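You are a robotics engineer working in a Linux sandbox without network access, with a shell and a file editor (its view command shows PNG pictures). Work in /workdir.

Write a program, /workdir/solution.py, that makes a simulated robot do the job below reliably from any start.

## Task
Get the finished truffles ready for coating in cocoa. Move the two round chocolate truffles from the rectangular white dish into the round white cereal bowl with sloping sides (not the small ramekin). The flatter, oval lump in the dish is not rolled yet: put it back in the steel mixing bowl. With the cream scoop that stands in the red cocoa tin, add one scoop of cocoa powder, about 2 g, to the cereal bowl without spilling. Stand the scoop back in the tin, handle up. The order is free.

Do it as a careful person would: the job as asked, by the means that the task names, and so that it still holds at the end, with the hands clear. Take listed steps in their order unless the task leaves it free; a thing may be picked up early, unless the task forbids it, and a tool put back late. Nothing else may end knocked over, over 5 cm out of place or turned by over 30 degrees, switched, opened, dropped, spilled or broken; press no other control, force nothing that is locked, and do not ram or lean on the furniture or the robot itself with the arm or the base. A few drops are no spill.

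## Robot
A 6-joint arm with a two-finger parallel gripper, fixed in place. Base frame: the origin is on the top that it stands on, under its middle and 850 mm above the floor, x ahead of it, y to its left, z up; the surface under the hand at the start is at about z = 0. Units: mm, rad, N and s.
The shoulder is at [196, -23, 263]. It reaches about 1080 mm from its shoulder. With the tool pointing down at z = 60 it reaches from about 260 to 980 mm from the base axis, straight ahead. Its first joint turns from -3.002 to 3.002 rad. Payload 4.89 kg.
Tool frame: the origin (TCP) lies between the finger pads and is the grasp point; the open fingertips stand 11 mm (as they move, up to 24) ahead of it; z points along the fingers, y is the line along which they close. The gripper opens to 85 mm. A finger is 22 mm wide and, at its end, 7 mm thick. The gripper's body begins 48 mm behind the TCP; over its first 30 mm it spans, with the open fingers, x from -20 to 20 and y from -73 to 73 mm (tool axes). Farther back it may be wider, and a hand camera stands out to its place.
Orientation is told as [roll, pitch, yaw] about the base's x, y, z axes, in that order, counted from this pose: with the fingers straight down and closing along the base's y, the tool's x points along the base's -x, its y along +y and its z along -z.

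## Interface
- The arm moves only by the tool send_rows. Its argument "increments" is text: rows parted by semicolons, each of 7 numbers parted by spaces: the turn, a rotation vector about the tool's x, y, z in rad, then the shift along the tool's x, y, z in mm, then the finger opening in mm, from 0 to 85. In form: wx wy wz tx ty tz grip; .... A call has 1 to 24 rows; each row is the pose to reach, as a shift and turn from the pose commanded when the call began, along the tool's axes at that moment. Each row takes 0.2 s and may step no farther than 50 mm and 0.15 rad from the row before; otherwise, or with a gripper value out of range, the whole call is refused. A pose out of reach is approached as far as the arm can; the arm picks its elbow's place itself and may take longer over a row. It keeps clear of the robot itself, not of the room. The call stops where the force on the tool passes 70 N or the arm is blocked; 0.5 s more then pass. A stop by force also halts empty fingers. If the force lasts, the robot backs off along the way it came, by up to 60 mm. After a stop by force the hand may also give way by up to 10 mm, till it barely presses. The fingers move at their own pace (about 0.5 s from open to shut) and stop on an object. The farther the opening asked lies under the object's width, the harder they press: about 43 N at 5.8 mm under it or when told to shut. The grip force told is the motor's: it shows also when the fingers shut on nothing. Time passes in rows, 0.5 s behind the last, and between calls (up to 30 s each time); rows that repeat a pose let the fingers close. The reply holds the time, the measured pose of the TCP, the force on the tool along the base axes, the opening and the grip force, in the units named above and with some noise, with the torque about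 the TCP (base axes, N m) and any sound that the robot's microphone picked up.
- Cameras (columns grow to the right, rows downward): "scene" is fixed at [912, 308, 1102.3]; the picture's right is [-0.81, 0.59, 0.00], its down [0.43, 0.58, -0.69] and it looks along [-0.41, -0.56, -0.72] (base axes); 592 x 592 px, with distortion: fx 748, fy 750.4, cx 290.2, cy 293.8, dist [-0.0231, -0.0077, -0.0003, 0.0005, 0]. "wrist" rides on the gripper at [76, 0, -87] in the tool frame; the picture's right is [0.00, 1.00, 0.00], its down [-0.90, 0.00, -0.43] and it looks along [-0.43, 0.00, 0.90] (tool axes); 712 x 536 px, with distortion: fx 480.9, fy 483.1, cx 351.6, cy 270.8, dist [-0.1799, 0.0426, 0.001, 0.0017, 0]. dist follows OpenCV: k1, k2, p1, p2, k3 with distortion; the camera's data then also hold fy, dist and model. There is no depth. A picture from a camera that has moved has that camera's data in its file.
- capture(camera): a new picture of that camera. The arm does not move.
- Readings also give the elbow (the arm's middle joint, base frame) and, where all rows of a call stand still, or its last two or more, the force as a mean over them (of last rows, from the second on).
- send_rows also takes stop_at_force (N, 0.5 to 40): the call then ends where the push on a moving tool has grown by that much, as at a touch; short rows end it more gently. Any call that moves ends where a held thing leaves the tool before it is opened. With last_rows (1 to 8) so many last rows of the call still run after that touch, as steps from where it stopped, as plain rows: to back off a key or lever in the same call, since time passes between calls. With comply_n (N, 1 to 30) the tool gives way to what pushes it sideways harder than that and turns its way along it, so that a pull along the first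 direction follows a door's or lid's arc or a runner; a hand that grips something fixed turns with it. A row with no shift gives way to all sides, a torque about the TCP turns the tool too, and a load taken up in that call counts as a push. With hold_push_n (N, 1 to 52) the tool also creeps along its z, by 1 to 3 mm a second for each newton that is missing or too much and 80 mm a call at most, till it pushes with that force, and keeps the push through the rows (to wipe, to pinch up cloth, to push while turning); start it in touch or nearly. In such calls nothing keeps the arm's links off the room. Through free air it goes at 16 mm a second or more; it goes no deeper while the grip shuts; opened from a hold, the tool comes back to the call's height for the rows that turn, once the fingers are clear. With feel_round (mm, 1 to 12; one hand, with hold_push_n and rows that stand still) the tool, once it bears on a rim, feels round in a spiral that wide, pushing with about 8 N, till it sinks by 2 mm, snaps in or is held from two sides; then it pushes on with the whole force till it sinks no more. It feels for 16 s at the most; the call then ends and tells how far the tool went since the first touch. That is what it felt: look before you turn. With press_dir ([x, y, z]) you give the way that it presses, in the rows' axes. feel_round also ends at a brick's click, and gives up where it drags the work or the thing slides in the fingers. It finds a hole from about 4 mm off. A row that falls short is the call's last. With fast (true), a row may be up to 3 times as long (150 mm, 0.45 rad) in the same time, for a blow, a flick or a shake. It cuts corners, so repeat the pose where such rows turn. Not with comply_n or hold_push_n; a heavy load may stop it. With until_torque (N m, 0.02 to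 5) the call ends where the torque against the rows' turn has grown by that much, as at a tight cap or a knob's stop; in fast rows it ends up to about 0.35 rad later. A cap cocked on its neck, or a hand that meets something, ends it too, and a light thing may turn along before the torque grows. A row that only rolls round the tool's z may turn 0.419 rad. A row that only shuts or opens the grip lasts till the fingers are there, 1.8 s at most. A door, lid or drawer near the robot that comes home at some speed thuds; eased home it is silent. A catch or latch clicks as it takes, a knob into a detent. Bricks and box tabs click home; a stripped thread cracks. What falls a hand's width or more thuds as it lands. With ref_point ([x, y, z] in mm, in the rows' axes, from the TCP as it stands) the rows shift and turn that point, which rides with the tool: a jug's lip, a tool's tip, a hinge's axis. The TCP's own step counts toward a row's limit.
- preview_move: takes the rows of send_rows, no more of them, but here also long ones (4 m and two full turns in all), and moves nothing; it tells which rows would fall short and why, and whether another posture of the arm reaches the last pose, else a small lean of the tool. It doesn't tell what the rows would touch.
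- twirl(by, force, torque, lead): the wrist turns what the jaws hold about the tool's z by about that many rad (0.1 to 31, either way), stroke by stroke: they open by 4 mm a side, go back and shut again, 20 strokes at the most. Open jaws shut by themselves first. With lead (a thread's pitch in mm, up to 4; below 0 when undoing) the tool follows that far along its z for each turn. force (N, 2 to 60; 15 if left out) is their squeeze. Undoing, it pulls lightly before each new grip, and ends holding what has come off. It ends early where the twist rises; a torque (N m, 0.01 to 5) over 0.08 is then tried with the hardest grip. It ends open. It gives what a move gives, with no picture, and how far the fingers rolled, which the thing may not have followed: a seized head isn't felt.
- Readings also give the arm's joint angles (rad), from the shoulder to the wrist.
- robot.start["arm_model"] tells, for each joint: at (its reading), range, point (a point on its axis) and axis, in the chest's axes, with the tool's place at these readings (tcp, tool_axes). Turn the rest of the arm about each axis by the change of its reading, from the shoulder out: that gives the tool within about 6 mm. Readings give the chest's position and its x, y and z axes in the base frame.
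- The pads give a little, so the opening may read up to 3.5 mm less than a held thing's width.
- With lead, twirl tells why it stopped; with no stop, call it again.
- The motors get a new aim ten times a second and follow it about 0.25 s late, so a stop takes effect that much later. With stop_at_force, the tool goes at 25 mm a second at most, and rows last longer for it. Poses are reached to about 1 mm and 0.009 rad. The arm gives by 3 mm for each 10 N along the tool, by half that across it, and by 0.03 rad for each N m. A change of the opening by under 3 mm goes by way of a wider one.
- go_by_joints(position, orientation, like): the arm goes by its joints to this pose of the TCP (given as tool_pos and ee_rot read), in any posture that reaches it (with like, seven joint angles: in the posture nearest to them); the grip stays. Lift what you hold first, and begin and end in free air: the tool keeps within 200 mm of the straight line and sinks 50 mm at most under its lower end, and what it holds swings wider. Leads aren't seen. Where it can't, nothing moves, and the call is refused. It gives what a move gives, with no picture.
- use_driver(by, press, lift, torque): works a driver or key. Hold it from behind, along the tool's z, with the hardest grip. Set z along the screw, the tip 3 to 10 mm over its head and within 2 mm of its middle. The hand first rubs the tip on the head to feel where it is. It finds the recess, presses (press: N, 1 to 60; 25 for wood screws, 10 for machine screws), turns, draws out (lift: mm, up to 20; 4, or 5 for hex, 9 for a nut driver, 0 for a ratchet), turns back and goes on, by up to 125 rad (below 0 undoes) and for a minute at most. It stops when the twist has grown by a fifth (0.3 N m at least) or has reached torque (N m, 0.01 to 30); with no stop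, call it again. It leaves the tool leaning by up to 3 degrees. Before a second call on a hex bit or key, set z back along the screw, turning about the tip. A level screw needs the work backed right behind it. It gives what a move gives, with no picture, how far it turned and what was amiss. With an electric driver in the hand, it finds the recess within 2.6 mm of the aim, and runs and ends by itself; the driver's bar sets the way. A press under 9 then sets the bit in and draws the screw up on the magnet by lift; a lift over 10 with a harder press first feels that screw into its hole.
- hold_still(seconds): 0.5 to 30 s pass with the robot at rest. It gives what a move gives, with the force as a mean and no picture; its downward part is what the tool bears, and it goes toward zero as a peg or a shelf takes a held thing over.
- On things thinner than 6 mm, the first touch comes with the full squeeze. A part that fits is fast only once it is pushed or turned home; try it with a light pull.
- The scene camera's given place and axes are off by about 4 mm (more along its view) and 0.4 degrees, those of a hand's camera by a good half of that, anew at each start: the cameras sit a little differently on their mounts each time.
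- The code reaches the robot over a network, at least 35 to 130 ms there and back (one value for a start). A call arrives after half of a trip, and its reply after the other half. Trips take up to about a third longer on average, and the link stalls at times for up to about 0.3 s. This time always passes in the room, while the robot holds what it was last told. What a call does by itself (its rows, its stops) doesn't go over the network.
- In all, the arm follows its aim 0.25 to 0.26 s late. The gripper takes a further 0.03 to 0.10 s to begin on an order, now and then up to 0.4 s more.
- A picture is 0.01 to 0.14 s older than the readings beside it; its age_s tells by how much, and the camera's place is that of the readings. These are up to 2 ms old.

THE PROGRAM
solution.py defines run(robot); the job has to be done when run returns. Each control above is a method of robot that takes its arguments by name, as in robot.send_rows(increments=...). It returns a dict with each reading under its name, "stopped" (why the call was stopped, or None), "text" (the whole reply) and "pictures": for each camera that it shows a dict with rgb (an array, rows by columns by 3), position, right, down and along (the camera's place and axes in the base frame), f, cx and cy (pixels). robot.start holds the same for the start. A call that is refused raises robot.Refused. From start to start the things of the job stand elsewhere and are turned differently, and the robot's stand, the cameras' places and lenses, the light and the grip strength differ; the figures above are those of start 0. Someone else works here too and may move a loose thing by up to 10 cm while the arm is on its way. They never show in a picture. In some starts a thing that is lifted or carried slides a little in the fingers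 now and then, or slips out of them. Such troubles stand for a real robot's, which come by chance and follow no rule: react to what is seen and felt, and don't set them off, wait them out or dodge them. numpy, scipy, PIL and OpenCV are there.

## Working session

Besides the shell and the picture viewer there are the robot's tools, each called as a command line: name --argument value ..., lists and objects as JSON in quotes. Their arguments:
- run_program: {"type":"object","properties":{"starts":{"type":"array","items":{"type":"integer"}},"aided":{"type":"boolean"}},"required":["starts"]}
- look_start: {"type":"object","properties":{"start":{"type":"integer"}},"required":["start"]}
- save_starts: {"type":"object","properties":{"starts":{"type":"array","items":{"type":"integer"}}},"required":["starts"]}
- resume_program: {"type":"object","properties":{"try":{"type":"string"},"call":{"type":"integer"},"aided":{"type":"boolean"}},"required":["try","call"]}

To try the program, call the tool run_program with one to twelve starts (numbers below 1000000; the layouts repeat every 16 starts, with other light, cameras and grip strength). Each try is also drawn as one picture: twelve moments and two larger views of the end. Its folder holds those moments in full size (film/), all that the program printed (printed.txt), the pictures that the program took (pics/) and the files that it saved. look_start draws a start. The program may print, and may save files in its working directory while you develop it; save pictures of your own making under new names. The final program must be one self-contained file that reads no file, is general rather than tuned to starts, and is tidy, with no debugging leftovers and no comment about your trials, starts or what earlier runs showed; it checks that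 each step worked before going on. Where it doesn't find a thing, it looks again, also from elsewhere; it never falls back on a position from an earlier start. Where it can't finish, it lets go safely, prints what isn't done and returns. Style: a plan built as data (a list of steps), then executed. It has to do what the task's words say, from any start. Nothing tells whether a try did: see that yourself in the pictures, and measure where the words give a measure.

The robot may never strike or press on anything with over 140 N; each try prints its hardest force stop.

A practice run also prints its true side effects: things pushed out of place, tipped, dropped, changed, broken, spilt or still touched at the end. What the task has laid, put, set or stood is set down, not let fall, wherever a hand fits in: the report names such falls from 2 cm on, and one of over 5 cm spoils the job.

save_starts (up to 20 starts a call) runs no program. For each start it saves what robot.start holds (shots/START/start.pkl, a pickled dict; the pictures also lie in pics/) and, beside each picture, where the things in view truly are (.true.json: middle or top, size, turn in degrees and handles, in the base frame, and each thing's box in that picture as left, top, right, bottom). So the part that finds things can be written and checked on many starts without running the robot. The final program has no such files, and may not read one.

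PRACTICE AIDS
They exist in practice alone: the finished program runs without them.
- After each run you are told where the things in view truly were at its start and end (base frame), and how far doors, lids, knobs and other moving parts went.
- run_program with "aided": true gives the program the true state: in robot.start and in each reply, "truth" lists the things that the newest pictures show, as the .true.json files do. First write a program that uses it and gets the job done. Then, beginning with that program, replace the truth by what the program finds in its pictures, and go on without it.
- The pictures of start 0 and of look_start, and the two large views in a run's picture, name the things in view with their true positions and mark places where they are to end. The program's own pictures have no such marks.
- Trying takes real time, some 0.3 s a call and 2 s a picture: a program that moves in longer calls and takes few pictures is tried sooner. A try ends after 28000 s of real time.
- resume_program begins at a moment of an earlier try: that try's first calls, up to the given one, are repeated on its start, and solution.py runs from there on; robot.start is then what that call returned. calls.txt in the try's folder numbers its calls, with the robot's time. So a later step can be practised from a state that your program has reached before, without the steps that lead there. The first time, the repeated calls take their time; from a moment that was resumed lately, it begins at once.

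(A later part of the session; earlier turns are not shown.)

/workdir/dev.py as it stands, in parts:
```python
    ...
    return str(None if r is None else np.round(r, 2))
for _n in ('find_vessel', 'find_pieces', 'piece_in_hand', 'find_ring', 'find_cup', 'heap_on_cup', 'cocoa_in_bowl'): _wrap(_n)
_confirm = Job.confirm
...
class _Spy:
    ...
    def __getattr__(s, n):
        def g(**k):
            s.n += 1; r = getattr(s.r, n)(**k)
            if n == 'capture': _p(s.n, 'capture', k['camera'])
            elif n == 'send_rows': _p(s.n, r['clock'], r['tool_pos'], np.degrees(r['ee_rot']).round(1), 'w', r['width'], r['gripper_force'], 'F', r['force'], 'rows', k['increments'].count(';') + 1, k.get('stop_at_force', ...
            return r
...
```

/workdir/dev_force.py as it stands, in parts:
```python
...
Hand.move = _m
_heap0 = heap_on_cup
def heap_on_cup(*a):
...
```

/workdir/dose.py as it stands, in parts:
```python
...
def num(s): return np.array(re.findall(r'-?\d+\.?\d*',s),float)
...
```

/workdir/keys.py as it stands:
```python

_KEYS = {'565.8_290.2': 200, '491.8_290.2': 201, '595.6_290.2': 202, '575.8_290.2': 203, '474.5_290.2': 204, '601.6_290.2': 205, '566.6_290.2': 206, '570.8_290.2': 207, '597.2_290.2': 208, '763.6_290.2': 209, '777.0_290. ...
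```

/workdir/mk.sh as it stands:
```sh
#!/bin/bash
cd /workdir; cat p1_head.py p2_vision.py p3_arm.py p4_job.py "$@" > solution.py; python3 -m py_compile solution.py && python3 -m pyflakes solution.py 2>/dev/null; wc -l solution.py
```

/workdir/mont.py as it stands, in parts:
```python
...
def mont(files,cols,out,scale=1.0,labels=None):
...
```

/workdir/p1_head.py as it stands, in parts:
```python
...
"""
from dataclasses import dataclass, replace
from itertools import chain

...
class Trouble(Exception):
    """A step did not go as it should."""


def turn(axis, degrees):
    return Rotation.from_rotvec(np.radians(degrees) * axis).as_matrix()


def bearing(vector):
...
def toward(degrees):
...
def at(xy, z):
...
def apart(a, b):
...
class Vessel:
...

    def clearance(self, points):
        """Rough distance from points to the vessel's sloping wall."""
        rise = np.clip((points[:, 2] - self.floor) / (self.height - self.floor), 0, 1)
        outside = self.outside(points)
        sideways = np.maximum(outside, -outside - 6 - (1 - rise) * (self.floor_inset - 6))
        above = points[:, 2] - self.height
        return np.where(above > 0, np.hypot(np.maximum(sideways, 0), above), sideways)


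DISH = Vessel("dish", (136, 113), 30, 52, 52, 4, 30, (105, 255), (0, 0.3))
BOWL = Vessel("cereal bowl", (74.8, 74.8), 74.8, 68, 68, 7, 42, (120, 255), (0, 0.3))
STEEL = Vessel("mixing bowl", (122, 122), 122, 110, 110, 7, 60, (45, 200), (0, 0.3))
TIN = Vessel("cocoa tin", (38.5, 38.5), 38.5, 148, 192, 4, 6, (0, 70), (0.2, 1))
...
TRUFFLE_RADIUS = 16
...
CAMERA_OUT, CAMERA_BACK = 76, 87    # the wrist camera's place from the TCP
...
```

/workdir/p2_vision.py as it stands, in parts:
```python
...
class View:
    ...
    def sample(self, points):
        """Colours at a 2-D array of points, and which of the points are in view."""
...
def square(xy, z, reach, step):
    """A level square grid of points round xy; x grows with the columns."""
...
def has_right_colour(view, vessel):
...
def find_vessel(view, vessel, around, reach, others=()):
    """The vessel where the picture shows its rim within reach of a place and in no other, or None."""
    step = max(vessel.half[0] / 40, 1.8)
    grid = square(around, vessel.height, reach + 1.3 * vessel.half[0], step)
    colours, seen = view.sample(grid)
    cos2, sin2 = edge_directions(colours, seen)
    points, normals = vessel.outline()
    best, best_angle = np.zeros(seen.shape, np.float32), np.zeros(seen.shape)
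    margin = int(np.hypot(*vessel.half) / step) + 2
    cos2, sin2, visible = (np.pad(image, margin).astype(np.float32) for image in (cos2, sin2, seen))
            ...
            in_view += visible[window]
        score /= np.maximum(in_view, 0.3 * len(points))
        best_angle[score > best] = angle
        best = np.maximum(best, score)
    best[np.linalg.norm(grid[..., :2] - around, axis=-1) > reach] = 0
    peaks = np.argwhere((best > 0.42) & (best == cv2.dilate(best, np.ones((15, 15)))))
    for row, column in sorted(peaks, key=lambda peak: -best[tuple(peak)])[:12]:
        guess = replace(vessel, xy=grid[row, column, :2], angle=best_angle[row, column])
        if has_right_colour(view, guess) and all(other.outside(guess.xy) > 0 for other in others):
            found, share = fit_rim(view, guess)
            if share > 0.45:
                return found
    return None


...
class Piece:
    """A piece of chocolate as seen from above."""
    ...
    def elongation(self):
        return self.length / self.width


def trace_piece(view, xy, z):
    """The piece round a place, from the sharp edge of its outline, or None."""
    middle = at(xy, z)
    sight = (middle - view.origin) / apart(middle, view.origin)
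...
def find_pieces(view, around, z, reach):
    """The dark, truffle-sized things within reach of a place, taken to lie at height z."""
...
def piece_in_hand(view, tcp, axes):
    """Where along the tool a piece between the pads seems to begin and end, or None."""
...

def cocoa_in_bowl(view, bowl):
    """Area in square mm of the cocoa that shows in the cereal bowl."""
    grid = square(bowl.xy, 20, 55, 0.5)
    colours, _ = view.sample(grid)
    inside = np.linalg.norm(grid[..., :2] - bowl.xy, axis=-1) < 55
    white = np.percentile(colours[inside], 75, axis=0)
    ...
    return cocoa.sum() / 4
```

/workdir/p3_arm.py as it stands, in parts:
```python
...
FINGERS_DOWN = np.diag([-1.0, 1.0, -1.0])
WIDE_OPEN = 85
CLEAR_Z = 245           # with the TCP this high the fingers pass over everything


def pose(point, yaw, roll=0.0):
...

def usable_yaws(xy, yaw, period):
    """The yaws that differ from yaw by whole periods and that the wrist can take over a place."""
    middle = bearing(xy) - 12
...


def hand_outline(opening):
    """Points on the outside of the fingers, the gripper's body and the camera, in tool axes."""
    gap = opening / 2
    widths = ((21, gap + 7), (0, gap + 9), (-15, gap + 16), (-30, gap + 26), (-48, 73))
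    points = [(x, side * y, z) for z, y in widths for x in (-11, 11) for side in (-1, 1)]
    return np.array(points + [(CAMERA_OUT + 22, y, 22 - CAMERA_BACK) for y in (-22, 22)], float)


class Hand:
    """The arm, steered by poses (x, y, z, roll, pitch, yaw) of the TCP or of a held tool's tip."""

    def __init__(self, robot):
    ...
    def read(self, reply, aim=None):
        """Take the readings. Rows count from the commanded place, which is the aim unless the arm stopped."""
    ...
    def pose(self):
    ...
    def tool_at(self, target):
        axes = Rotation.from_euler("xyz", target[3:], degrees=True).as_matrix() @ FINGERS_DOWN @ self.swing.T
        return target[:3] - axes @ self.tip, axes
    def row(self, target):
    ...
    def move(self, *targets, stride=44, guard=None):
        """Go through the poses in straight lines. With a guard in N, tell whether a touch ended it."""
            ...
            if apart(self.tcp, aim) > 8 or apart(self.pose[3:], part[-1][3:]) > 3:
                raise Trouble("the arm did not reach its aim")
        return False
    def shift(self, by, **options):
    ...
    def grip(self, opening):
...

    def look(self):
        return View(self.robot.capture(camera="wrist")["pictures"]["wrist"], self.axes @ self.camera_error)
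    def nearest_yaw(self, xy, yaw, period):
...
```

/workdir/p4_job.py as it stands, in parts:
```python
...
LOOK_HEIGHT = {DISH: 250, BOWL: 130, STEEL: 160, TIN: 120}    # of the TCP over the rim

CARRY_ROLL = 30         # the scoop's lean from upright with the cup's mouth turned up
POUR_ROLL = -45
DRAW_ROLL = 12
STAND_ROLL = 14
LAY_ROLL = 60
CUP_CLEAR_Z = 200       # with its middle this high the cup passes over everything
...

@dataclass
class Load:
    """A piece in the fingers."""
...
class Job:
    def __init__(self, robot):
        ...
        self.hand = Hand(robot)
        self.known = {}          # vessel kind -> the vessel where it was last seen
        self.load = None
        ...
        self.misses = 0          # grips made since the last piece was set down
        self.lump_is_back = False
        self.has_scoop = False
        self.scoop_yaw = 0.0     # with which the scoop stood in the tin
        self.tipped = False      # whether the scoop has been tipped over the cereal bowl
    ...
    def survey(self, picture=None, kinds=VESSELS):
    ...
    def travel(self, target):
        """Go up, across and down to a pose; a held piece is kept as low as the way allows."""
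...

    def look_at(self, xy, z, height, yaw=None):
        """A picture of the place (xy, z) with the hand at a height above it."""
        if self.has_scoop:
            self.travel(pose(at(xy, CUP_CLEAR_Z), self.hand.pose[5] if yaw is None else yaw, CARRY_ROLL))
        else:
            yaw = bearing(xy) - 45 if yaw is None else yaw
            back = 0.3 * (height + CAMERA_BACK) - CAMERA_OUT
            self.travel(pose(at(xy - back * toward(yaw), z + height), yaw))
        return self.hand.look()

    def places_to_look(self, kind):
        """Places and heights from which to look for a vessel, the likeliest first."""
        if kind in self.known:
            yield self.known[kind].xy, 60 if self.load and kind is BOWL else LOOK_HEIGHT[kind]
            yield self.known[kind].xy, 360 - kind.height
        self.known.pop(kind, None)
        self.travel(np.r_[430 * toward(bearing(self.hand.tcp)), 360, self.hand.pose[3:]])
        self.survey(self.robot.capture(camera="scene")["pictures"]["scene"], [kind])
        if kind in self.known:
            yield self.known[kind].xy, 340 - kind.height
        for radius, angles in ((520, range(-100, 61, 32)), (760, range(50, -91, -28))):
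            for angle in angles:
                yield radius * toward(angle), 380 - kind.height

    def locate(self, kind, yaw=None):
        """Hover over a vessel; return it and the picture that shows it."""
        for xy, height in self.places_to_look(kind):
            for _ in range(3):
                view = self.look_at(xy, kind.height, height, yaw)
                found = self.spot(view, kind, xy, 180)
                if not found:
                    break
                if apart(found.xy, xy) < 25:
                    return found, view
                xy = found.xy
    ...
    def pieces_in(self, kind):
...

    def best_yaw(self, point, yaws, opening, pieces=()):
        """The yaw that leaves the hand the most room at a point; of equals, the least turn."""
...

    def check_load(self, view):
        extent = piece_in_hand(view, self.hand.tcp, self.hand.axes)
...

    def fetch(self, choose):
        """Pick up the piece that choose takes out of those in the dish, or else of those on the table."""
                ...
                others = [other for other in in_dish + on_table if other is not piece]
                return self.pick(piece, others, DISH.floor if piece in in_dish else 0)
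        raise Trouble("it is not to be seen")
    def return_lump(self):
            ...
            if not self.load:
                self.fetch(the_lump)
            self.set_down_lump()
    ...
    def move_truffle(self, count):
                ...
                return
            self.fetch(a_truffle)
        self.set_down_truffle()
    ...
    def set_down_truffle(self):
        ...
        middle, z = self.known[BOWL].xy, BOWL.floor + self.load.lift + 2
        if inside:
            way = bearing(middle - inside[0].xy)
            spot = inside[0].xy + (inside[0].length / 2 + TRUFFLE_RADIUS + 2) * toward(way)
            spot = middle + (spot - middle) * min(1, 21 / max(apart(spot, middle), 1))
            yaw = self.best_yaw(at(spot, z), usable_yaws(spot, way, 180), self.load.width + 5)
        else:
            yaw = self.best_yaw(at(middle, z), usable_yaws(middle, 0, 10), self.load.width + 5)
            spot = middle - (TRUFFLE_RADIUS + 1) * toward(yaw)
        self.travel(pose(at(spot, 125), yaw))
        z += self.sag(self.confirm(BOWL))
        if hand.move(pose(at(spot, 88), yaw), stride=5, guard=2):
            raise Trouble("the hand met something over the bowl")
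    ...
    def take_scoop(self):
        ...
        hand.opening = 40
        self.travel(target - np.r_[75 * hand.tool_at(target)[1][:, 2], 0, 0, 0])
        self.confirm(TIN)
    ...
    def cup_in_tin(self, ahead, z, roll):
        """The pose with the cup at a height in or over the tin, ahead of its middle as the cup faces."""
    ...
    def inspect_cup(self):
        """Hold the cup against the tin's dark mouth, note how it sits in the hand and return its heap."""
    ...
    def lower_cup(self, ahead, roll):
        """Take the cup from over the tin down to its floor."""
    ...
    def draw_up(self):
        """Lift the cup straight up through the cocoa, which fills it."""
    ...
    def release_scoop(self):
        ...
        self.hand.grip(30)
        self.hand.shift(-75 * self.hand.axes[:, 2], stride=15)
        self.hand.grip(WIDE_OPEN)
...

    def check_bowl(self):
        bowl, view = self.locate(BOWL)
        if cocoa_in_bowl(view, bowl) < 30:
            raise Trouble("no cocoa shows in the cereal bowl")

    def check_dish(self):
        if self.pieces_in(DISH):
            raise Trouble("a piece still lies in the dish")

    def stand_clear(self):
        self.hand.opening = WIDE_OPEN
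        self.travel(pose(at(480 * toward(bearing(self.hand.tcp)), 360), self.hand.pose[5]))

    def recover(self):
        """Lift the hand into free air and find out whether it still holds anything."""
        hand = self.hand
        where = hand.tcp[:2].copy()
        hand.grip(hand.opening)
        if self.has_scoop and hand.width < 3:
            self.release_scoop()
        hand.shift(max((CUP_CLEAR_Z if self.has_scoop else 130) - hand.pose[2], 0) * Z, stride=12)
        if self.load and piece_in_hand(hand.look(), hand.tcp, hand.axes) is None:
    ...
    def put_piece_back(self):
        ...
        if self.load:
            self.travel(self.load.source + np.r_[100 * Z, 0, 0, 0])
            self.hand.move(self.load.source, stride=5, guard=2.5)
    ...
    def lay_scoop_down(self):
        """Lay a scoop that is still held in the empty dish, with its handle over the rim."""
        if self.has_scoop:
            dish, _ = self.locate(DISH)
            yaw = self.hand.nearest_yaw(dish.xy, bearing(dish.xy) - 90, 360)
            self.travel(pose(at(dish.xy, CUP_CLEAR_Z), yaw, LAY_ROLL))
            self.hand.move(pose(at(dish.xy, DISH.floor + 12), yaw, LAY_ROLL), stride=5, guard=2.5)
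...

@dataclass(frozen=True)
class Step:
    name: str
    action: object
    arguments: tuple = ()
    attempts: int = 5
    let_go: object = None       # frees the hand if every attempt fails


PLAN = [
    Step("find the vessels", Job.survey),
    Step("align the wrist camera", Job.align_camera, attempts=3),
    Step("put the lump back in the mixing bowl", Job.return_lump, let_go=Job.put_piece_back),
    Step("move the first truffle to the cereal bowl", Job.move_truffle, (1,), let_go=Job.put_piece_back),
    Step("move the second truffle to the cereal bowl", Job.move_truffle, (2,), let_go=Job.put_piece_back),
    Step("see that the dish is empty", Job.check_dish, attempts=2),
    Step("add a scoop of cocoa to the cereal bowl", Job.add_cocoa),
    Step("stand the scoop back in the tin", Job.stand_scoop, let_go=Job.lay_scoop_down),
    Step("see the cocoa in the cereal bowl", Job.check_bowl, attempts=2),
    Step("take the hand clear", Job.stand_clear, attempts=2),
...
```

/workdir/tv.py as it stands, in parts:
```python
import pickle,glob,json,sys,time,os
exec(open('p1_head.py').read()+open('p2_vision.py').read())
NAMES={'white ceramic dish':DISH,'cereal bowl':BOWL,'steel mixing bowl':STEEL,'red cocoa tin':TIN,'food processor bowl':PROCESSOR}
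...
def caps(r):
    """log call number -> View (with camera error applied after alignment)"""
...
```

```bash
cd /workdir; grep -A 46 "FORCED DROP" runs/017_start201/log.txt | grep -v "capture\|rows 3 " | cut -c1-150; grep -B3 -A6 "blocked" runs/017_start209/log.txt | cut -c1-150; grep -h "heap_on_cup\|cocoa_in" runs/017_start20*/log.txt | tr -s ' \n' ' ' | sed 's/heap_on_cup//g; s/cocoa_in_bowl/ B/g'; python3 - <<'EOF'
from mont import *
import glob
mont(sorted(glob.glob('runs/017_start201/film/*'))[2:5]+sorted(glob.glob('runs/017_start209/film/*'))[-3:],3,'v/a.png',0.7)
EOF
```

```text
FORCED DROP at [ 469.7 -586.4  159.7]
    piece_in_hand None
27 50.5 [637.4, -548.5, 300.3] [ -0.2   0.3 -87.3] w 50.4 0.1 F [1.0, 0.5, -0.4] rows 9  
    find_vessel dish [ 637.2 -575. ] s1.000
    find_pieces ([ 683.6 -539. ] 32.8x30.8 a77 s0.27) ([ 689.  -488.8] 34.3x32.8 a60 s0.40)
29 53.4 [475.3, -546.6, 299.6] [  0.1   0.  -96.3] w 50.4 0.0 F [0.3, -0.5, 0.2] rows 6  
    find_pieces ([ 455.1 -573.8] 39.8x23.7 a-76 s0.29) ([ 310.5 -629.1] 34.1x22.4 a-14 s0.42)
31 55.9 [454.9, -578.1, 130.5] [ -0.3  -0.3 -76.3] w 39.5 0.2 F [0.6, 1.5, 4.8] rows 6  
    find_pieces ([ 454.9 -573.8] 41.7x26.5 a-71 s0.26)
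34 60.2 [455.4, -570.6, 60.4] [  0.6   0.1 -76.3] w 43.5 0.1 F [2.4, -0.9, 2.5] rows 10 4 
    piece_in_hand None
37 64.3 [454.9, -569.9, 128.7] [  0.3   0.4 -76.4] w 39.3 0.1 F [0.0, 0.1, -0.2] rows 8  
39 68.3 [636.9, -550.0, 300.2] [ -0.3  -0.1 -87. ] w 49.6 0.2 F [1.0, 0.4, 0.1] rows 10  
    find_vessel dish [ 637.  -574.9] s0.999
    find_pieces ([ 683.3 -539. ] 32.9x31.0 a75 s0.27) ([ 688.7 -488.8] 34.5x32.7 a55 s0.40)
41 71.5 [473.2, -542.6, 299.9] [  0.2  -0.1 -96.3] w 49.6 0.2 F [0.8, -0.3, 0.7] rows 6  
    find_pieces ([ 455.3 -573.1] 39.4x24.2 a-75 s0.27) ([ 325.1 -623.3] 31.6x22.1 a-18 s0.33)
43 74.8 [456.0, -575.0, 131.2] [  0.2   0.1 -75.8] w 41.0 0.1 F [0.8, -0.5, 0.1] rows 8  
    find_pieces ([ 455.2 -575.3] 40.0x26.2 a-74 s0.27)
46 77.4 [455.8, -577.3, 93.3] [ -0.3   0.1 -75.2] w 41.0 0.0 F [-0.2, -0.8, 0.9] rows 10 4 stopped in row 3: the force on the tool changed by as much 
48 80.5 [456.1, -577.4, 129.3] [ -0.2   0.  -75.2] w 41.0 0.2 F [0.7, -0.1, 0.1] rows 6  
50 84.5 [635.9, -550.0, 302.6] [ -0.1  -0.1 -87. ] w 49.6 0.1 F [-0.2, -0.1, 0.5] rows 10  
    find_vessel dish [ 637.2 -574.9] s1.000
    find_pieces ([ 683.6 -539. ] 32.8x31.3 a78 s0.27) ([ 688.9 -488.7] 34.5x32.8 a52 s0.39)
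52 87.7 [475.0, -547.3, 300.4] [  0.2   0.3 -96.2] w 49.6 0.0 F [0.2, -0.5, -0.4] rows 6  
    find_pieces ([ 455.  -573.5] 39.7x23.9 a-76 s0.27) ([ 323.1 -623.3] 32.9x22.4 a-19 s0.33)
54 90.6 [450.9, -572.7, 129.9] [ -0.1  -0.3 -76.4] w 39.8 0.1 F [-0.3, -0.9, -0.1] rows 6  
    find_vessel dish [ 634.6 -621.3] s1.000
153 247.4 [533.2, -522.7, 279.3] [  59.6   -0.2 -134.5] w 8.4 32.6 F [0.1, 0.1, -0.5] rows 14  
154 252.8 [533.5, -523.1, 169.8] [  60.    -0.4 -134.5] w 8.4 33.2 F [0.5, -0.1, -0.3] rows 24 2.5 
155 255.9 [526.5, -534.8, 147.9] [  61.    -0.4 -135.3] w 8.4 32.5 F [-0.4, 0.3, 0.0] rows 17 2.5 stopped in row 9: the arm was blocked (forearm on so
== see the cocoa in the cereal bowl
156 261.3 [579.7, -360.4, 317.4] [  43.4   -0.5 -135.2] w 8.4 33.2 F [0.4, 0.6, -0.7] rows 24  
157 264.3 [626.4, -229.3, 339.4] [  30.3    0.  -135.1] w 8.4 32.7 F [0.0, 0.2, -0.2] rows 12  
158 capture wrist
    find_vessel cereal bowl [ 685.5 -285.7] s1.000
    cocoa_in_bowl 305.0
  164.0  0.0  0.0  B 232.75  142.5  0.0  0.0  B 29.25  B 0.0  172.75  0.0  0.0  B 347.75  112.75  0.0  0.0  B 242.5  151.0  0.0  0.0  B 306.25  154.25  0.0  0.0  B 336.25  53.5  107.25  0.0  0.0  B 75.5  167.75  168.75  0.0  0.0  B 237.75  140.0  0.0  0.0  B 236.0  124.0  0.0  0.0  0.0  0.0  0.0  0.0  B 305.0 
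```

View /workdir/v/a.png

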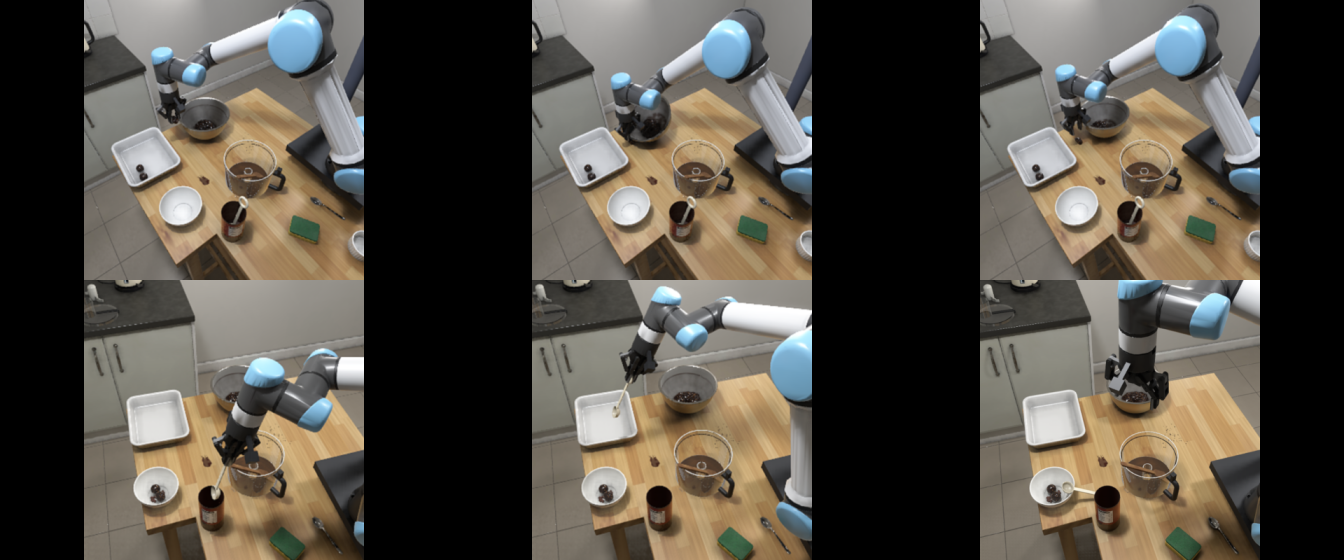

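```bash
cd /workdir && python3 endpics.py 017; cat > dev_probe.py <<'EOF'

def run(robot):
    h = Hand(robot); print(robot.start['joint angles'], robot.start['text'][-300:])
    for d in ([0, 0, -15], [0, 15, 0], [0, -30, 0], [-30, 0, 0], [0, 0, 20]):
        print(d, robot.preview_move(increments=h.row(h.pose + np.r_[d, 0, 0, 0]))['text'][:330])
    print(robot.preview_move(increments=h.row(h.pose + np.r_[0, 0, 0, 0, 0, -8]))['text'][:330])
EOF
./mk.sh dev_probe.py
```

```text
1014 solution.py
```

resume_program --try "017_start210" --call 3

```text
start 210: the program ran to its end; ended at 5 s after 6 calls; force stops 0; side effects: none; picture: runs/019_start210/film.png
truly, at the start (base frame, mm): chocolate truffle middle [688.0, -488.0, 20.0]; cereal bowl middle [628.0, -304.0, 34.0], turned -97.0 degrees; chocolate truffle middle [683.0, -538.0, 21.0]; truffle mix lump middle [633.0, -586.0, 16.0]; steel mixing bowl middle [151.0, -516.0, 55.0], turned 85.0 degrees; cream scoop middle [507.0, -100.0, 96.0], turned 180.0 degrees; red cocoa tin middle [530.0, -100.0, 74.0], turned -90.0 degrees; wooden spatula middle [366.0, -199.0, 85.0], turned 10.0 degrees; food processor bowl middle [333.0, -211.0, 73.0], turned -155.0 degrees; chocolate truffle mix middle [148.0, -514.0, 17.0]
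truly, at the end (base frame, mm): chocolate truffle middle [688.0, -488.0, 20.0]; cereal bowl middle [628.0, -304.0, 34.0], turned -97.0 degrees; chocolate truffle middle [683.0, -538.0, 21.0]; truffle mix lump middle [633.0, -586.0, 16.0]; steel mixing bowl middle [151.0, -516.0, 55.0], turned 85.0 degrees; cream scoop middle [507.0, -100.0, 96.0], turned 180.0 degrees; red cocoa tin middle [530.0, -100.0, 74.0], turned -90.0 degrees; chocolate truffle mix middle [148.0, -514.0, 17.0]
[-1.927, -0.147, 0.0, 1.888, 1.74, 1.571, -0.131] , 683.1]
out of reach, approached as far as the arm can: row 15 (row 15: the arm would meet the robot's body; short by 14.0 mm and 0.105 rad)
joints allow a turn about the tool's z of: [3.142, -2.793]
chest position: [-0.0, -0.1, 262.9]
chest axes: [[1.0, 0.0, 0.0], [0.0, 1.0, 0.0], [0.0, 0.0, 1.0]]
[0, 0, -15] every row is in reach
[0, 15, 0] would fall short: row 1 (row 1: the arm would meet the robot's body; short by 15.0 mm and 0.0 rad; another posture of the arm reaches the last pose)
[0, -30, 0] every row is in reach
[-30, 0, 0] would fall short: row 1 (row 1: the arm would meet the robot's body; short by 30.0 mm and 0.0 rad; another posture of the arm reaches the last pose)
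[0, 0, 20] would fall short: row 1 (row 1: the arm would meet the robot's body; short by 19.0 mm and 0.0 rad; another posture of the arm reaches the last pose)
every row is in reach
```

View /workdir/v/a.png

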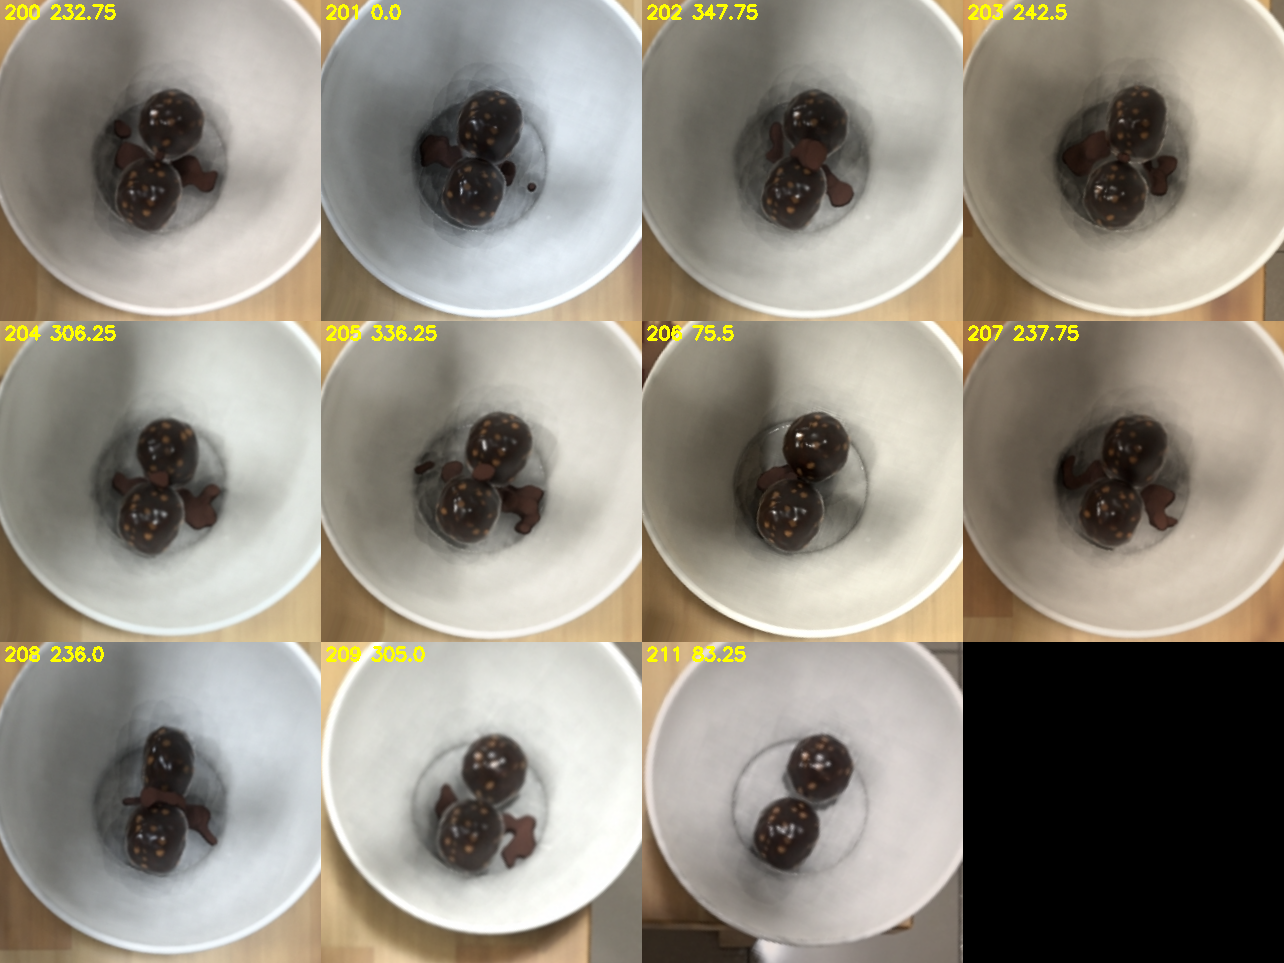

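```bash
cd /workdir; cat > t12.py <<'EOF'
from tv import *
from dose import num
def dark(v,xy,th):
    g=square(xy,16,55,0.5); c,_=v.sample(g); ins=np.linalg.norm(g[...,:2]-xy,axis=-1)<55
    b=cv2.medianBlur(c[...,2].astype(np.uint8),5).astype(float); ground=cv2.morphologyEx(b,cv2.MORPH_CLOSE,cv2.getStructuringElement(cv2.MORPH_ELLIPSE,(91,91)))
    q=c/np.percentile(c[ins],75,axis=0)
    m=((b<th*ground)|(q[...,1]<0.82*q[...,0]))&ins
    m=cv2.morphologyEx(np.uint8(m),cv2.MORPH_CLOSE,np.ones((5,5)))
    return m.sum()/4,m
from mont import mont
o=[]
for d in sorted(glob.glob('runs/01[57]_*')):
    C=caps(d[5:]); a=[v for v in C.values() if len(v.res)==2 and 'cereal' in v.res[0] and v.res[1].count('(')==2]; b=[v for v in C.values() if any('cocoa_in' in x for x in v.res)]
    if not a or not b: continue
    a,b=a[-1],b[-1]
    R=[[dark(v,num(v.res[0])[:2],th) for v in (a,b)] for th in (0.4,0.5,0.6)]
    print(d[5:],[(int(r[0][0]),int(r[1][0]-r[0][0])) for r in R])
EOF
python3 t12.py
```

```text
015_start100 [(1524, 435), (1768, 560), (2137, 551)]
015_start101 [(1246, 585), (1584, 756), (1788, 885)]
015_start102 [(1383, 302), (1651, 443), (1952, 539)]
015_start103 [(1372, 301), (1644, 368), (1821, 483)]
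015_start104 [(1522, 490), (1839, 619), (2205, 689)]
015_start105 [(1293, 609), (1573, 693), (1857, 697)]
015_start106 [(1384, 379), (1629, 619), (1909, 631)]
015_start107 [(1483, 342), (1703, 568), (1912, 634)]
015_start108 [(1553, 529), (2011, 625), (2439, 477)]
015_start109 [(1478, 349), (1721, 524), (1953, 641)]
015_start110 [(1468, 418), (1674, 460), (1920, 643)]
015_start111 [(1388, 248), (1660, 385), (1906, 515)]
017_start200 [(1328, 617), (1636, 833), (1858, 959)]
017_start201 [(1239, 278), (1521, 463), (1797, 616)]
017_start202 [(1376, 259), (1614, 441), (1881, 379)]
017_start203 [(1331, 607), (1583, 936), (1879, 1019)]
017_start204 [(1315, 358), (1601, 496), (1782, 636)]
017_start205 [(1427, 548), (1725, 663), (2007, 834)]
017_start206 [(1713, 241), (2137, 265), (2517, 162)]
017_start207 [(1301, 552), (1555, 718), (1735, 839)]
017_start208 [(1234, 283), (1523, 328), (1727, 325)]
017_start209 [(1504, 412), (1746, 524), (2050, 427)]
017_start211 [(1633, 30), (1837, -2), (2145, -128)]
```

```bash
cd /workdir && cat > ed.py <<'EOF'
import re
def sub(f,a,b):
    s=open(f).read(); assert s.count(a)==1,(f,a,s.count(a)); open(f,'w').write(s.replace(a,b))
def between(f,a,b,new):
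    s=open(f).read(); i=s.index(a); j=s.index(b,i) if b else len(s); open(f,'w').write(s[:i]+new+s[j:])
H='p1_head.py';V='p2_vision.py';A='p3_arm.py';J='p4_job.py'
EOF
python3 - <<'EOF'
from ed import *
sub(H,'''from dataclasses import''','''from contextlib import suppress
from dataclasses import''')
sub(H,'''    """A step did not go as it should."""
''','''    """A step did not go as it should."""


class OutOfReach(Trouble):
    """The arm fell short of its aim."""
''')
between(H,'    def clearance(','\n\nDISH =','''    def clearance(self, points, inside):
        """Rough distance to the sloping wall from points that are to stay inside it, or outside."""
        depth = np.clip((self.height - points[:, 2]) / (self.height - self.floor), 0, 1)
        outside, slope = self.outside(points), self.floor_inset - 6
        sideways = -outside - 6 - depth * slope if inside else outside + depth ** 2 * slope
        above = points[:, 2] - self.height
        return np.where(above > 0, np.hypot(np.maximum(sideways, 0), above), sideways)
''')
sub(V,'''        if has_right_colour(view, guess) and all(other.outside(guess.xy) > 0 for other in others):
''','''        is_free = all(other.outside(guess.xy) > 0.6 * vessel.half[1] for other in others)
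        if is_free and has_right_colour(view, guess):
''')
sub(V,'''within reach of a place and in no other, or None''','''near a place and clear of others, or None''')
sub(V,'''        return self.length / self.width
''','''        return self.length / self.width

    def across(self, yaw):
        """Its width between fingers that come with this yaw."""
        return self.width + (self.length - self.width) * np.sin(np.radians(self.angle - yaw)) ** 2
''')
between(V,'def cocoa_in_bowl',None,'''def brown_area(view, bowl):
    """Area in square mm that chocolate and cocoa cover in the cereal bowl."""
    grid = square(bowl.xy, 16, 55, 0.5)
    colours = cv2.medianBlur(view.sample(grid)[0], 5)
    inside = np.linalg.norm(grid[..., :2] - bowl.xy, axis=-1) < 55
    red, green, blue = np.moveaxis(colours / np.percentile(colours[inside], 75, axis=0), -1, 0)
    brown = np.uint8(((blue < 0.25) | (green < 0.85 * red)) & inside)
    return cv2.morphologyEx(brown, cv2.MORPH_CLOSE, np.ones((9, 9))).sum() / 4
''')
sub(A,'''def usable_yaws(''','''def axes_of(target):
    return Rotation.from_euler("xyz", target[3:], degrees=True).as_matrix() @ FINGERS_DOWN


def drawn_back(target, distance):
    """The pose moved back along its own fingers."""
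    return target - np.r_[distance * axes_of(target)[:, 2], 0, 0, 0]


def usable_yaws(''')
between(A,'    gap = opening / 2','\n\nclass Hand','''    gap = opening / 2
    sections = ((11, gap + 7, 21), (11, gap + 9, 0), (11, gap + 16, -15), (11, gap + 26, -30),
                (20, 73, -48), (38, 60, -78), (38, 38, -130))
    points = [(i * x, j * y, z) for x, y, z in sections for i in (-1, 1) for j in (-1, 1)]
    return np.array(points + [(CAMERA_OUT + 22, y, 22 - CAMERA_BACK) for y in (-22, 22)], float)
''')
sub(A,'''Rotation.from_euler("xyz", target[3:], degrees=True).as_matrix() @ FINGERS_DOWN @ self.swing.T''','''axes_of(target) @ self.swing.T''')
sub(A,'raise Trouble("the arm did not reach its aim")','raise OutOfReach("the arm did not reach its aim")')
sub(A,'''    def look(self):''','''    def squeeze(self, opening):
        """Close by a millimetre a row, so as not to overshoot into something soft; tell whether it holds."""
        self.opening = float(opening)
        rows = [f"0 0 0 {0.3 * (-1) ** left} 0 0 {opening + left:.1f}" for left in range(12, -1, -1)]
        reply = self.robot.send_rows(increments="; ".join(rows + [f"0 0 0 0 0 0 {opening:.1f}"] * 2))
        self.read(reply, self.commanded)
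        return not reply["stopped"]

    def look(self):''')

sub(J,'LAY_ROLL = 60','LAY_ROLL = 50')
sub(J,'''        self.known = {}   ''','''        self.home = self.hand.pose
        self.known = {}   ''')
sub(J,'''        self.lump_is_back = False
''','''        self.lump_is_back = False
        self.brown = 0.0         # area covered in the cereal bowl before the cocoa
''')
between(J,'    def look_at(','    def locate(','''    def look_at(self, xy, z, height, yaw=None):
        """A picture of the place (xy, z) with the hand at a height above it, or as near as it gets."""
        if self.has_scoop:
            target = pose(at(xy, CUP_CLEAR_Z), self.hand.pose[5] if yaw is None else yaw, CARRY_ROLL)
        else:
            yaw = bearing(xy) - 45 if yaw is None else yaw
            back = 0.3 * (height + CAMERA_BACK) - CAMERA_OUT
            target = pose(at(xy - back * toward(yaw), z + height), yaw)
        with suppress(OutOfReach):
            self.travel(target)
        return self.hand.look()

    def stand_clear(self):
        """Go back to where the hand began, which is out of the way."""
        if self.has_scoop:
            self.travel(pose(at(self.home, CUP_CLEAR_Z), self.home[5], CARRY_ROLL))
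        else:
            self.travel(self.home)

    def places_to_look(self, kind):
        """Places and heights from which to look for a vessel, the likeliest first."""
        if kind in self.known:
            yield self.known[kind].xy, 60 if self.load and kind is BOWL else LOOK_HEIGHT[kind]
            yield self.known[kind].xy, 360 - kind.height
        self.known.pop(kind, None)
        self.stand_clear()
        self.survey(self.robot.capture(camera="scene")["pictures"]["scene"], [kind])
        if kind in self.known:
            yield self.known[kind].xy, 340 - kind.height
        for radius, angles in ((520, range(-76, 51, 25)), (760, range(40, -81, -20))):
            for angle in angles:
                yield radius * toward(angle), 380 - kind.height

''')
between(J,'    def best_yaw(','    def check_load(','''    def room(self, target, opening, pieces=()):
        """How near the hand comes to a vessel or a piece when it goes along its fingers to a pose."""
        outline = target[:3] + hand_outline(opening) @ axes_of(target).T
        swept = np.concatenate([outline - back * axes_of(target)[:, 2] for back in range(0, 111, 10)])
        rooms = [vessel.clearance(swept, vessel.outside(target[:2]) < 0).min() for vessel in self.known.values()]
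        for piece in pieces:
            rooms.append(np.linalg.norm(outline[:8, :2] - piece.xy, axis=1).min() - piece.length / 2 - 3)
        return min(rooms)

    def merit(self, target, opening, pieces=()):
        """Room counts most for a pose; then little lean and little turn."""
        turning = abs(target[5] - self.hand.pose[5])
        return min(self.room(target, opening, pieces), 14) - 0.2 * abs(target[4]) - 0.02 * turning

    def plan_grip(self, piece, others, floor, sort):
        """Lean and yaw for a grip: across a flat lump, and from end to end of a truffle that is out of round."""
        def merit(angles):
            width = piece.across(angles[1])
            if sort is LUMP:
                awkward = 0.3 * width + 8 * abs(np.sin(np.radians(2 * (angles[1] - piece.angle))))
            else:
                awkward = -0.5 * width * (piece.elongation > 1.15)
            return self.merit(sort.grip_pose(piece, floor, *angles), width + SPARE_OPENING, others) - awkward
        return max(product((0, -12, 12, -25, 25), usable_yaws(piece.xy, piece.angle, 10)), key=merit)

    def pick(self, piece, others, floor, sort):
        hand = self.hand
        lean, yaw = self.plan_grip(piece, others, floor, sort)
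        target = sort.grip_pose(piece, floor, lean, yaw)
        opening = piece.across(yaw) + SPARE_OPENING
        if self.room(target, opening) < -3:
            raise Trouble("there is no room for the hand beside the piece")
        hand.opening = opening
        self.travel(drawn_back(target, 103))
        near = find_pieces(hand.look(), piece.xy, floor + sort.middle, 15)
        if not near:
            raise Trouble("the piece is not where it was")
        target, width = sort.grip_pose(near[0], floor, lean, yaw), min(near[0].across(yaw), sort.widest)
        hand.move(drawn_back(target, 73))
        for waypoint in (drawn_back(target, 34), target):
            if hand.move(waypoint, stride=5, guard=4) and apart(hand.tcp, waypoint[:3]) > 4:
                raise Trouble("the fingers met something on the way down")
            if piece_in_hand(hand.look(), target[:3], hand.axes) is None:
                raise Trouble("the piece is not between the fingers")
        if not hand.squeeze(width - sort.squeeze - min(0.7 * self.misses, 2)):
            hand.grip(opening)
            raise Trouble("the grip did not take")
        self.misses += 1
        self.load = Load(target, hand.tcp[2] - floor, width, None)
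        hand.move(drawn_back(hand.pose, 85), stride=15)
        self.load.extent = self.check_load(hand.look())

''')
sub(H,'from itertools import chain','from itertools import chain, product')
sub(J,'''@dataclass
class Load:''','''@dataclass(frozen=True)
class Sort:
    """How one sort of piece is gripped."""
    middle: float          # height of its middle
    ahead: float           # of its middle from the TCP
    widest: float
    squeeze: float

    def grip_pose(self, piece, floor, lean, yaw):
        z = floor + self.middle + 11 * abs(np.sin(np.radians(lean)))
        return drawn_back(np.r_[piece.xy, z, 0, lean, yaw], self.ahead)


TRUFFLE = Sort(middle=TRUFFLE_RADIUS, ahead=11, widest=34, squeeze=4)
LUMP = Sort(middle=12, ahead=13, widest=48, squeeze=5)


@dataclass
class Load:''')
sub(J,'''CARRY_ROLL = 30 ''','''SPARE_OPENING = 16      # by which the open fingers are wider than a piece

CARRY_ROLL = 30 ''')
sub(J,'def fetch(self, choose):','def fetch(self, sort, choose):')
sub(J,'DISH.floor if piece in in_dish else 0)','DISH.floor if piece in in_dish else 0, sort)')
sub(J,'self.fetch(the_lump)','self.fetch(LUMP, the_lump)')
sub(J,'self.fetch(a_truffle)','self.fetch(TRUFFLE, a_truffle)')
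between(J,'''        if inside:
            way =''','        self.travel(pose(at(spot, 125)','''        if inside:
            way = bearing(middle - inside[0].xy)
            spot = inside[0].xy + (inside[0].length / 2 + TRUFFLE_RADIUS + 2) * toward(way)
            spot = middle + (spot - middle) * min(1, 21 / max(apart(spot, middle), 1))
            yaws = usable_yaws(spot, way, 180)
        else:
            spot, yaws = middle, usable_yaws(middle, 0, 10)
        yaw = max(yaws, key=lambda yaw: self.merit(pose(at(spot, z), yaw), self.load.width + 5))
        if not inside:
            spot = middle - (TRUFFLE_RADIUS + 1) * toward(yaw)
''')
sub(J,'''self.travel(target - np.r_[75 * hand.tool_at(target)[1][:, 2], 0, 0, 0])''','self.travel(drawn_back(target, 75))')
sub(J,'''self.hand.shift(-75 * self.hand.axes[:, 2], stride=15)''','self.hand.move(drawn_back(self.hand.pose, 75), stride=15)')
between(J,'    def check_bowl(','    def recover(','''    def check_dish(self):
        if self.pieces_in(DISH):
            raise Trouble("a piece still lies in the dish")

    def measure_bowl(self):
        bowl, view = self.locate(BOWL)
        return brown_area(view, bowl)

    def note_bowl(self):
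        self.brown = self.measure_bowl()

    def check_cocoa(self):
        if not self.tipped or self.measure_bowl() < self.brown + 100:
            raise Trouble("no cocoa shows in the cereal bowl")

''')
sub(J,'''self.travel(self.load.source + np.r_[100 * Z, 0, 0, 0])''','self.travel(drawn_back(self.load.source, 100))')
sub(J,'''            yaw = self.hand.nearest_yaw(dish.xy, bearing(dish.xy) - 90, 360)
''','''            yaw = bearing(dish.xy) - 5
''')
sub(J,'''in the empty dish, with its handle over the rim.''','''in the dish.''')
sub(J,'''    Step("see that the dish is empty"''','''    Step("see the cereal bowl without cocoa", Job.note_bowl, attempts=2),
    Step("see that the dish is empty"''')
sub(J,'Job.check_bowl','Job.check_cocoa')
sub('dev.py',"'cocoa_in_bowl'","'brown_area'")
sub('endpics.py',"'cocoa_in'","'brown_area'")
EOF
./mk.sh; cat > t12.py <<'EOF'
from tv import *
from dose import num
o=[]
for d in sorted(glob.glob('runs/01[57]_*')):
    C=caps(d[5:]); a=[v for v in C.values() if len(v.res)==2 and 'cereal' in v.res[0] and v.res[1].count('(')==2]; b=[v for v in C.values() if any('cocoa_in' in x for x in v.res)]
    if not a or not b: continue
    r=[brown_area(v,replace(BOWL,xy=num(v.res[0])[:2])) for v in (a[-1],b[-1])]
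    print(d[14:],int(r[0]),int(r[1]-r[0]),end=' | ')
EOF
python3 t12.py
cat > t13.py <<'EOF'
exec(open('solution.py').read())
import time
class H: pose=np.array([0,0,0,0,0,-90.])
j=Job.__new__(Job); j.hand=H; j.known={DISH:replace(DISH,xy=np.array([637,-575.]),angle=90),STEEL:replace(STEEL,xy=np.array([320,-583.])),BOWL:replace(BOWL,xy=np.array([635,-264.]))}
for xy,l,w,a,fl,s in (((455,-574),40,24,-76,0,LUMP),((633,-586),44,30,-72,4,LUMP),((683,-539),32,31,75,4,TRUFFLE),((683,-539),35,25,90,4,TRUFFLE),((440,-574),40,24,-76,0,LUMP),((510,-574),40,24,0,0,LUMP),((635,-425),32,31,0,0,TRUFFLE),((635,-345),32,31,0,0,TRUFFLE),((712,-478),32,31,0,4,TRUFFLE),((545,-264),32,31,0,0,TRUFFLE)):
    p=Piece(np.array(xy,float),l,w,a,.3,1); t=time.time(); g=j.plan_grip(p,[],fl,s); print(xy,g,round(j.room(s.grip_pose(p,fl,*g),p.across(g[1])+16),1),round(time.time()-t,2))
EOF
python3 t13.py
```

```text
1088 solution.py
100 1474 707 | 101 1350 830 | 102 1439 817 | 103 1488 382 | 104 1680 604 | 105 1443 512 | 106 1416 563 | 107 1468 686 | 108 1913 530 | 109 1581 736 | 110 1504 528 | 111 1425 394 | 200 1481 692 | 201 1472 635 | 202 1412 462 | 203 1320 860 | 204 1471 530 | 205 1444 606 | 206 2088 136 | 207 1555 777 | 208 1360 322 | 209 1389 423 | 211 1656 -201 | (455, -574) (25, np.int64(14)) 14.4 0.18
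(633, -586) (0, np.int64(-72)) 37.1 0.18
(683, -539) (0, np.int64(-155)) 17.0 0.18
(683, -539) (0, np.int64(-170)) 23.5 0.18
(440, -574) (25, np.int64(4)) 16.6 0.18
(510, -574) (12, np.int64(-180)) 9.7 0.18
(635, -425) (0, np.int64(-90)) 3.0 0.18
(635, -345) (25, np.int64(-90)) 16.4 0.18
(712, -478) (0, np.int64(-140)) -18.6 0.18
(545, -264) (-12, np.int64(0)) 18.6 0.18
```

```bash
cd /workdir && python3 - <<'EOF'
from ed import *
sub(J,'''        opening = piece.across(yaw) + SPARE_OPENING
        if self.room(target, opening) < -3:
            raise Trouble("there is no room for the hand beside the piece")
''','''        opening = piece.across(yaw) + SPARE_OPENING
        if self.room(target, opening, others) < 2:
            opening -= SPARE_OPENING / 2
        if floor == 0 and self.room(target, opening) < -3:
            raise Trouble("there is no room for the hand beside the piece")
''')
sub(A,'''        rows = [f"0 0 0 {0.3 * (-1) ** left} 0 0 {opening + left:.1f}" for left in range(12, -1, -1)]''',
'''        steps = min(int(self.width - opening), 12)
        rows = [f"0 0 0 {SWAY * (-1) ** left} 0 0 {opening + left:.1f}" for left in range(steps, -1, -1)]''')
sub(A,'WIDE_OPEN = 85\n','WIDE_OPEN = 85\nSWAY = 0.3\n')
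sub('dev.py',"""'w', r['width'],""","""'c', k['increments'].split()[-1], 'w', r['width'],""")
EOF
cat > dev_dip.py <<'EOF'

_V = [(-11, 3, 10, 12), (-11, 3, 14, 15), (-8, 6, 8, 12)]
def _dips(job):
    h = job.hand; out = []; dish = job.known[DISH]
    a0, r0, a1, r1 = _V[_case(job) % 3]
    for k, off in enumerate([(-42, 70), (42, 70), (-42, 0), (42, 0), (-42, -70)]):
        if k == 0: job.take_scoop(); job.draw_up()
        else:
            job.locate(TIN, job.scoop_yaw); job.inspect_cup(); job.lower_cup(a0, r0); z = h.pose[2] + 1
            h.move(job.cup_in_tin(a1, z, r1), stride=4)
            h.move(job.cup_in_tin(a1, z + 25, r1), job.cup_in_tin(4.5, 173, DRAW_ROLL), stride=8)
        heap = job.inspect_cup()
        h.move(job.cup_in_tin(4.5, CUP_CLEAR_Z, CARRY_ROLL), stride=10)
        h.move(pose(at(job.known[TIN].xy, CUP_CLEAR_Z), -40, 35), stride=16)
        import pickle; pickle.dump((h.robot.capture(camera='scene')['pictures']['scene'], h.pose), open(f'cup{k}.pkl', 'wb'))
        xy = dish.xy + off; yaw = bearing(xy) - 5
        h.move(pose(at(xy, CUP_CLEAR_Z), yaw, 30), pose(at(xy, 69), yaw, 30), stride=16)
        h.move(pose(at(xy, 69), yaw, -45), stride=16); h.robot.hold_still(seconds=0.5)
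        h.move(pose(at(xy, 69), yaw, 30), pose(at(xy, CUP_CLEAR_Z), yaw, 30), stride=20)
        out.append(dict(k=k, v=_case(job) % 3, heap=float(heap), xy=list(xy))); json.dump(out, open('d.json', 'w'))
def _case(job):
    p = job.robot.start['pictures']['scene']; return _KEYS['%.1f_%.1f' % (p['f'], p['cx'])] - 200
def _sway(job): globals()['SWAY'] = 0.3 * (_case(job) % 2)
def _see(job): job.locate(DISH)
PLAN = [Step('sway', _sway)] + PLAN[:5] + [Step('dips', _dips, attempts=1), PLAN[8], Step('see', _see)]
EOF
./mk.sh dev.py keys.py dev_dip.py
```

```text
1161 solution.py
```

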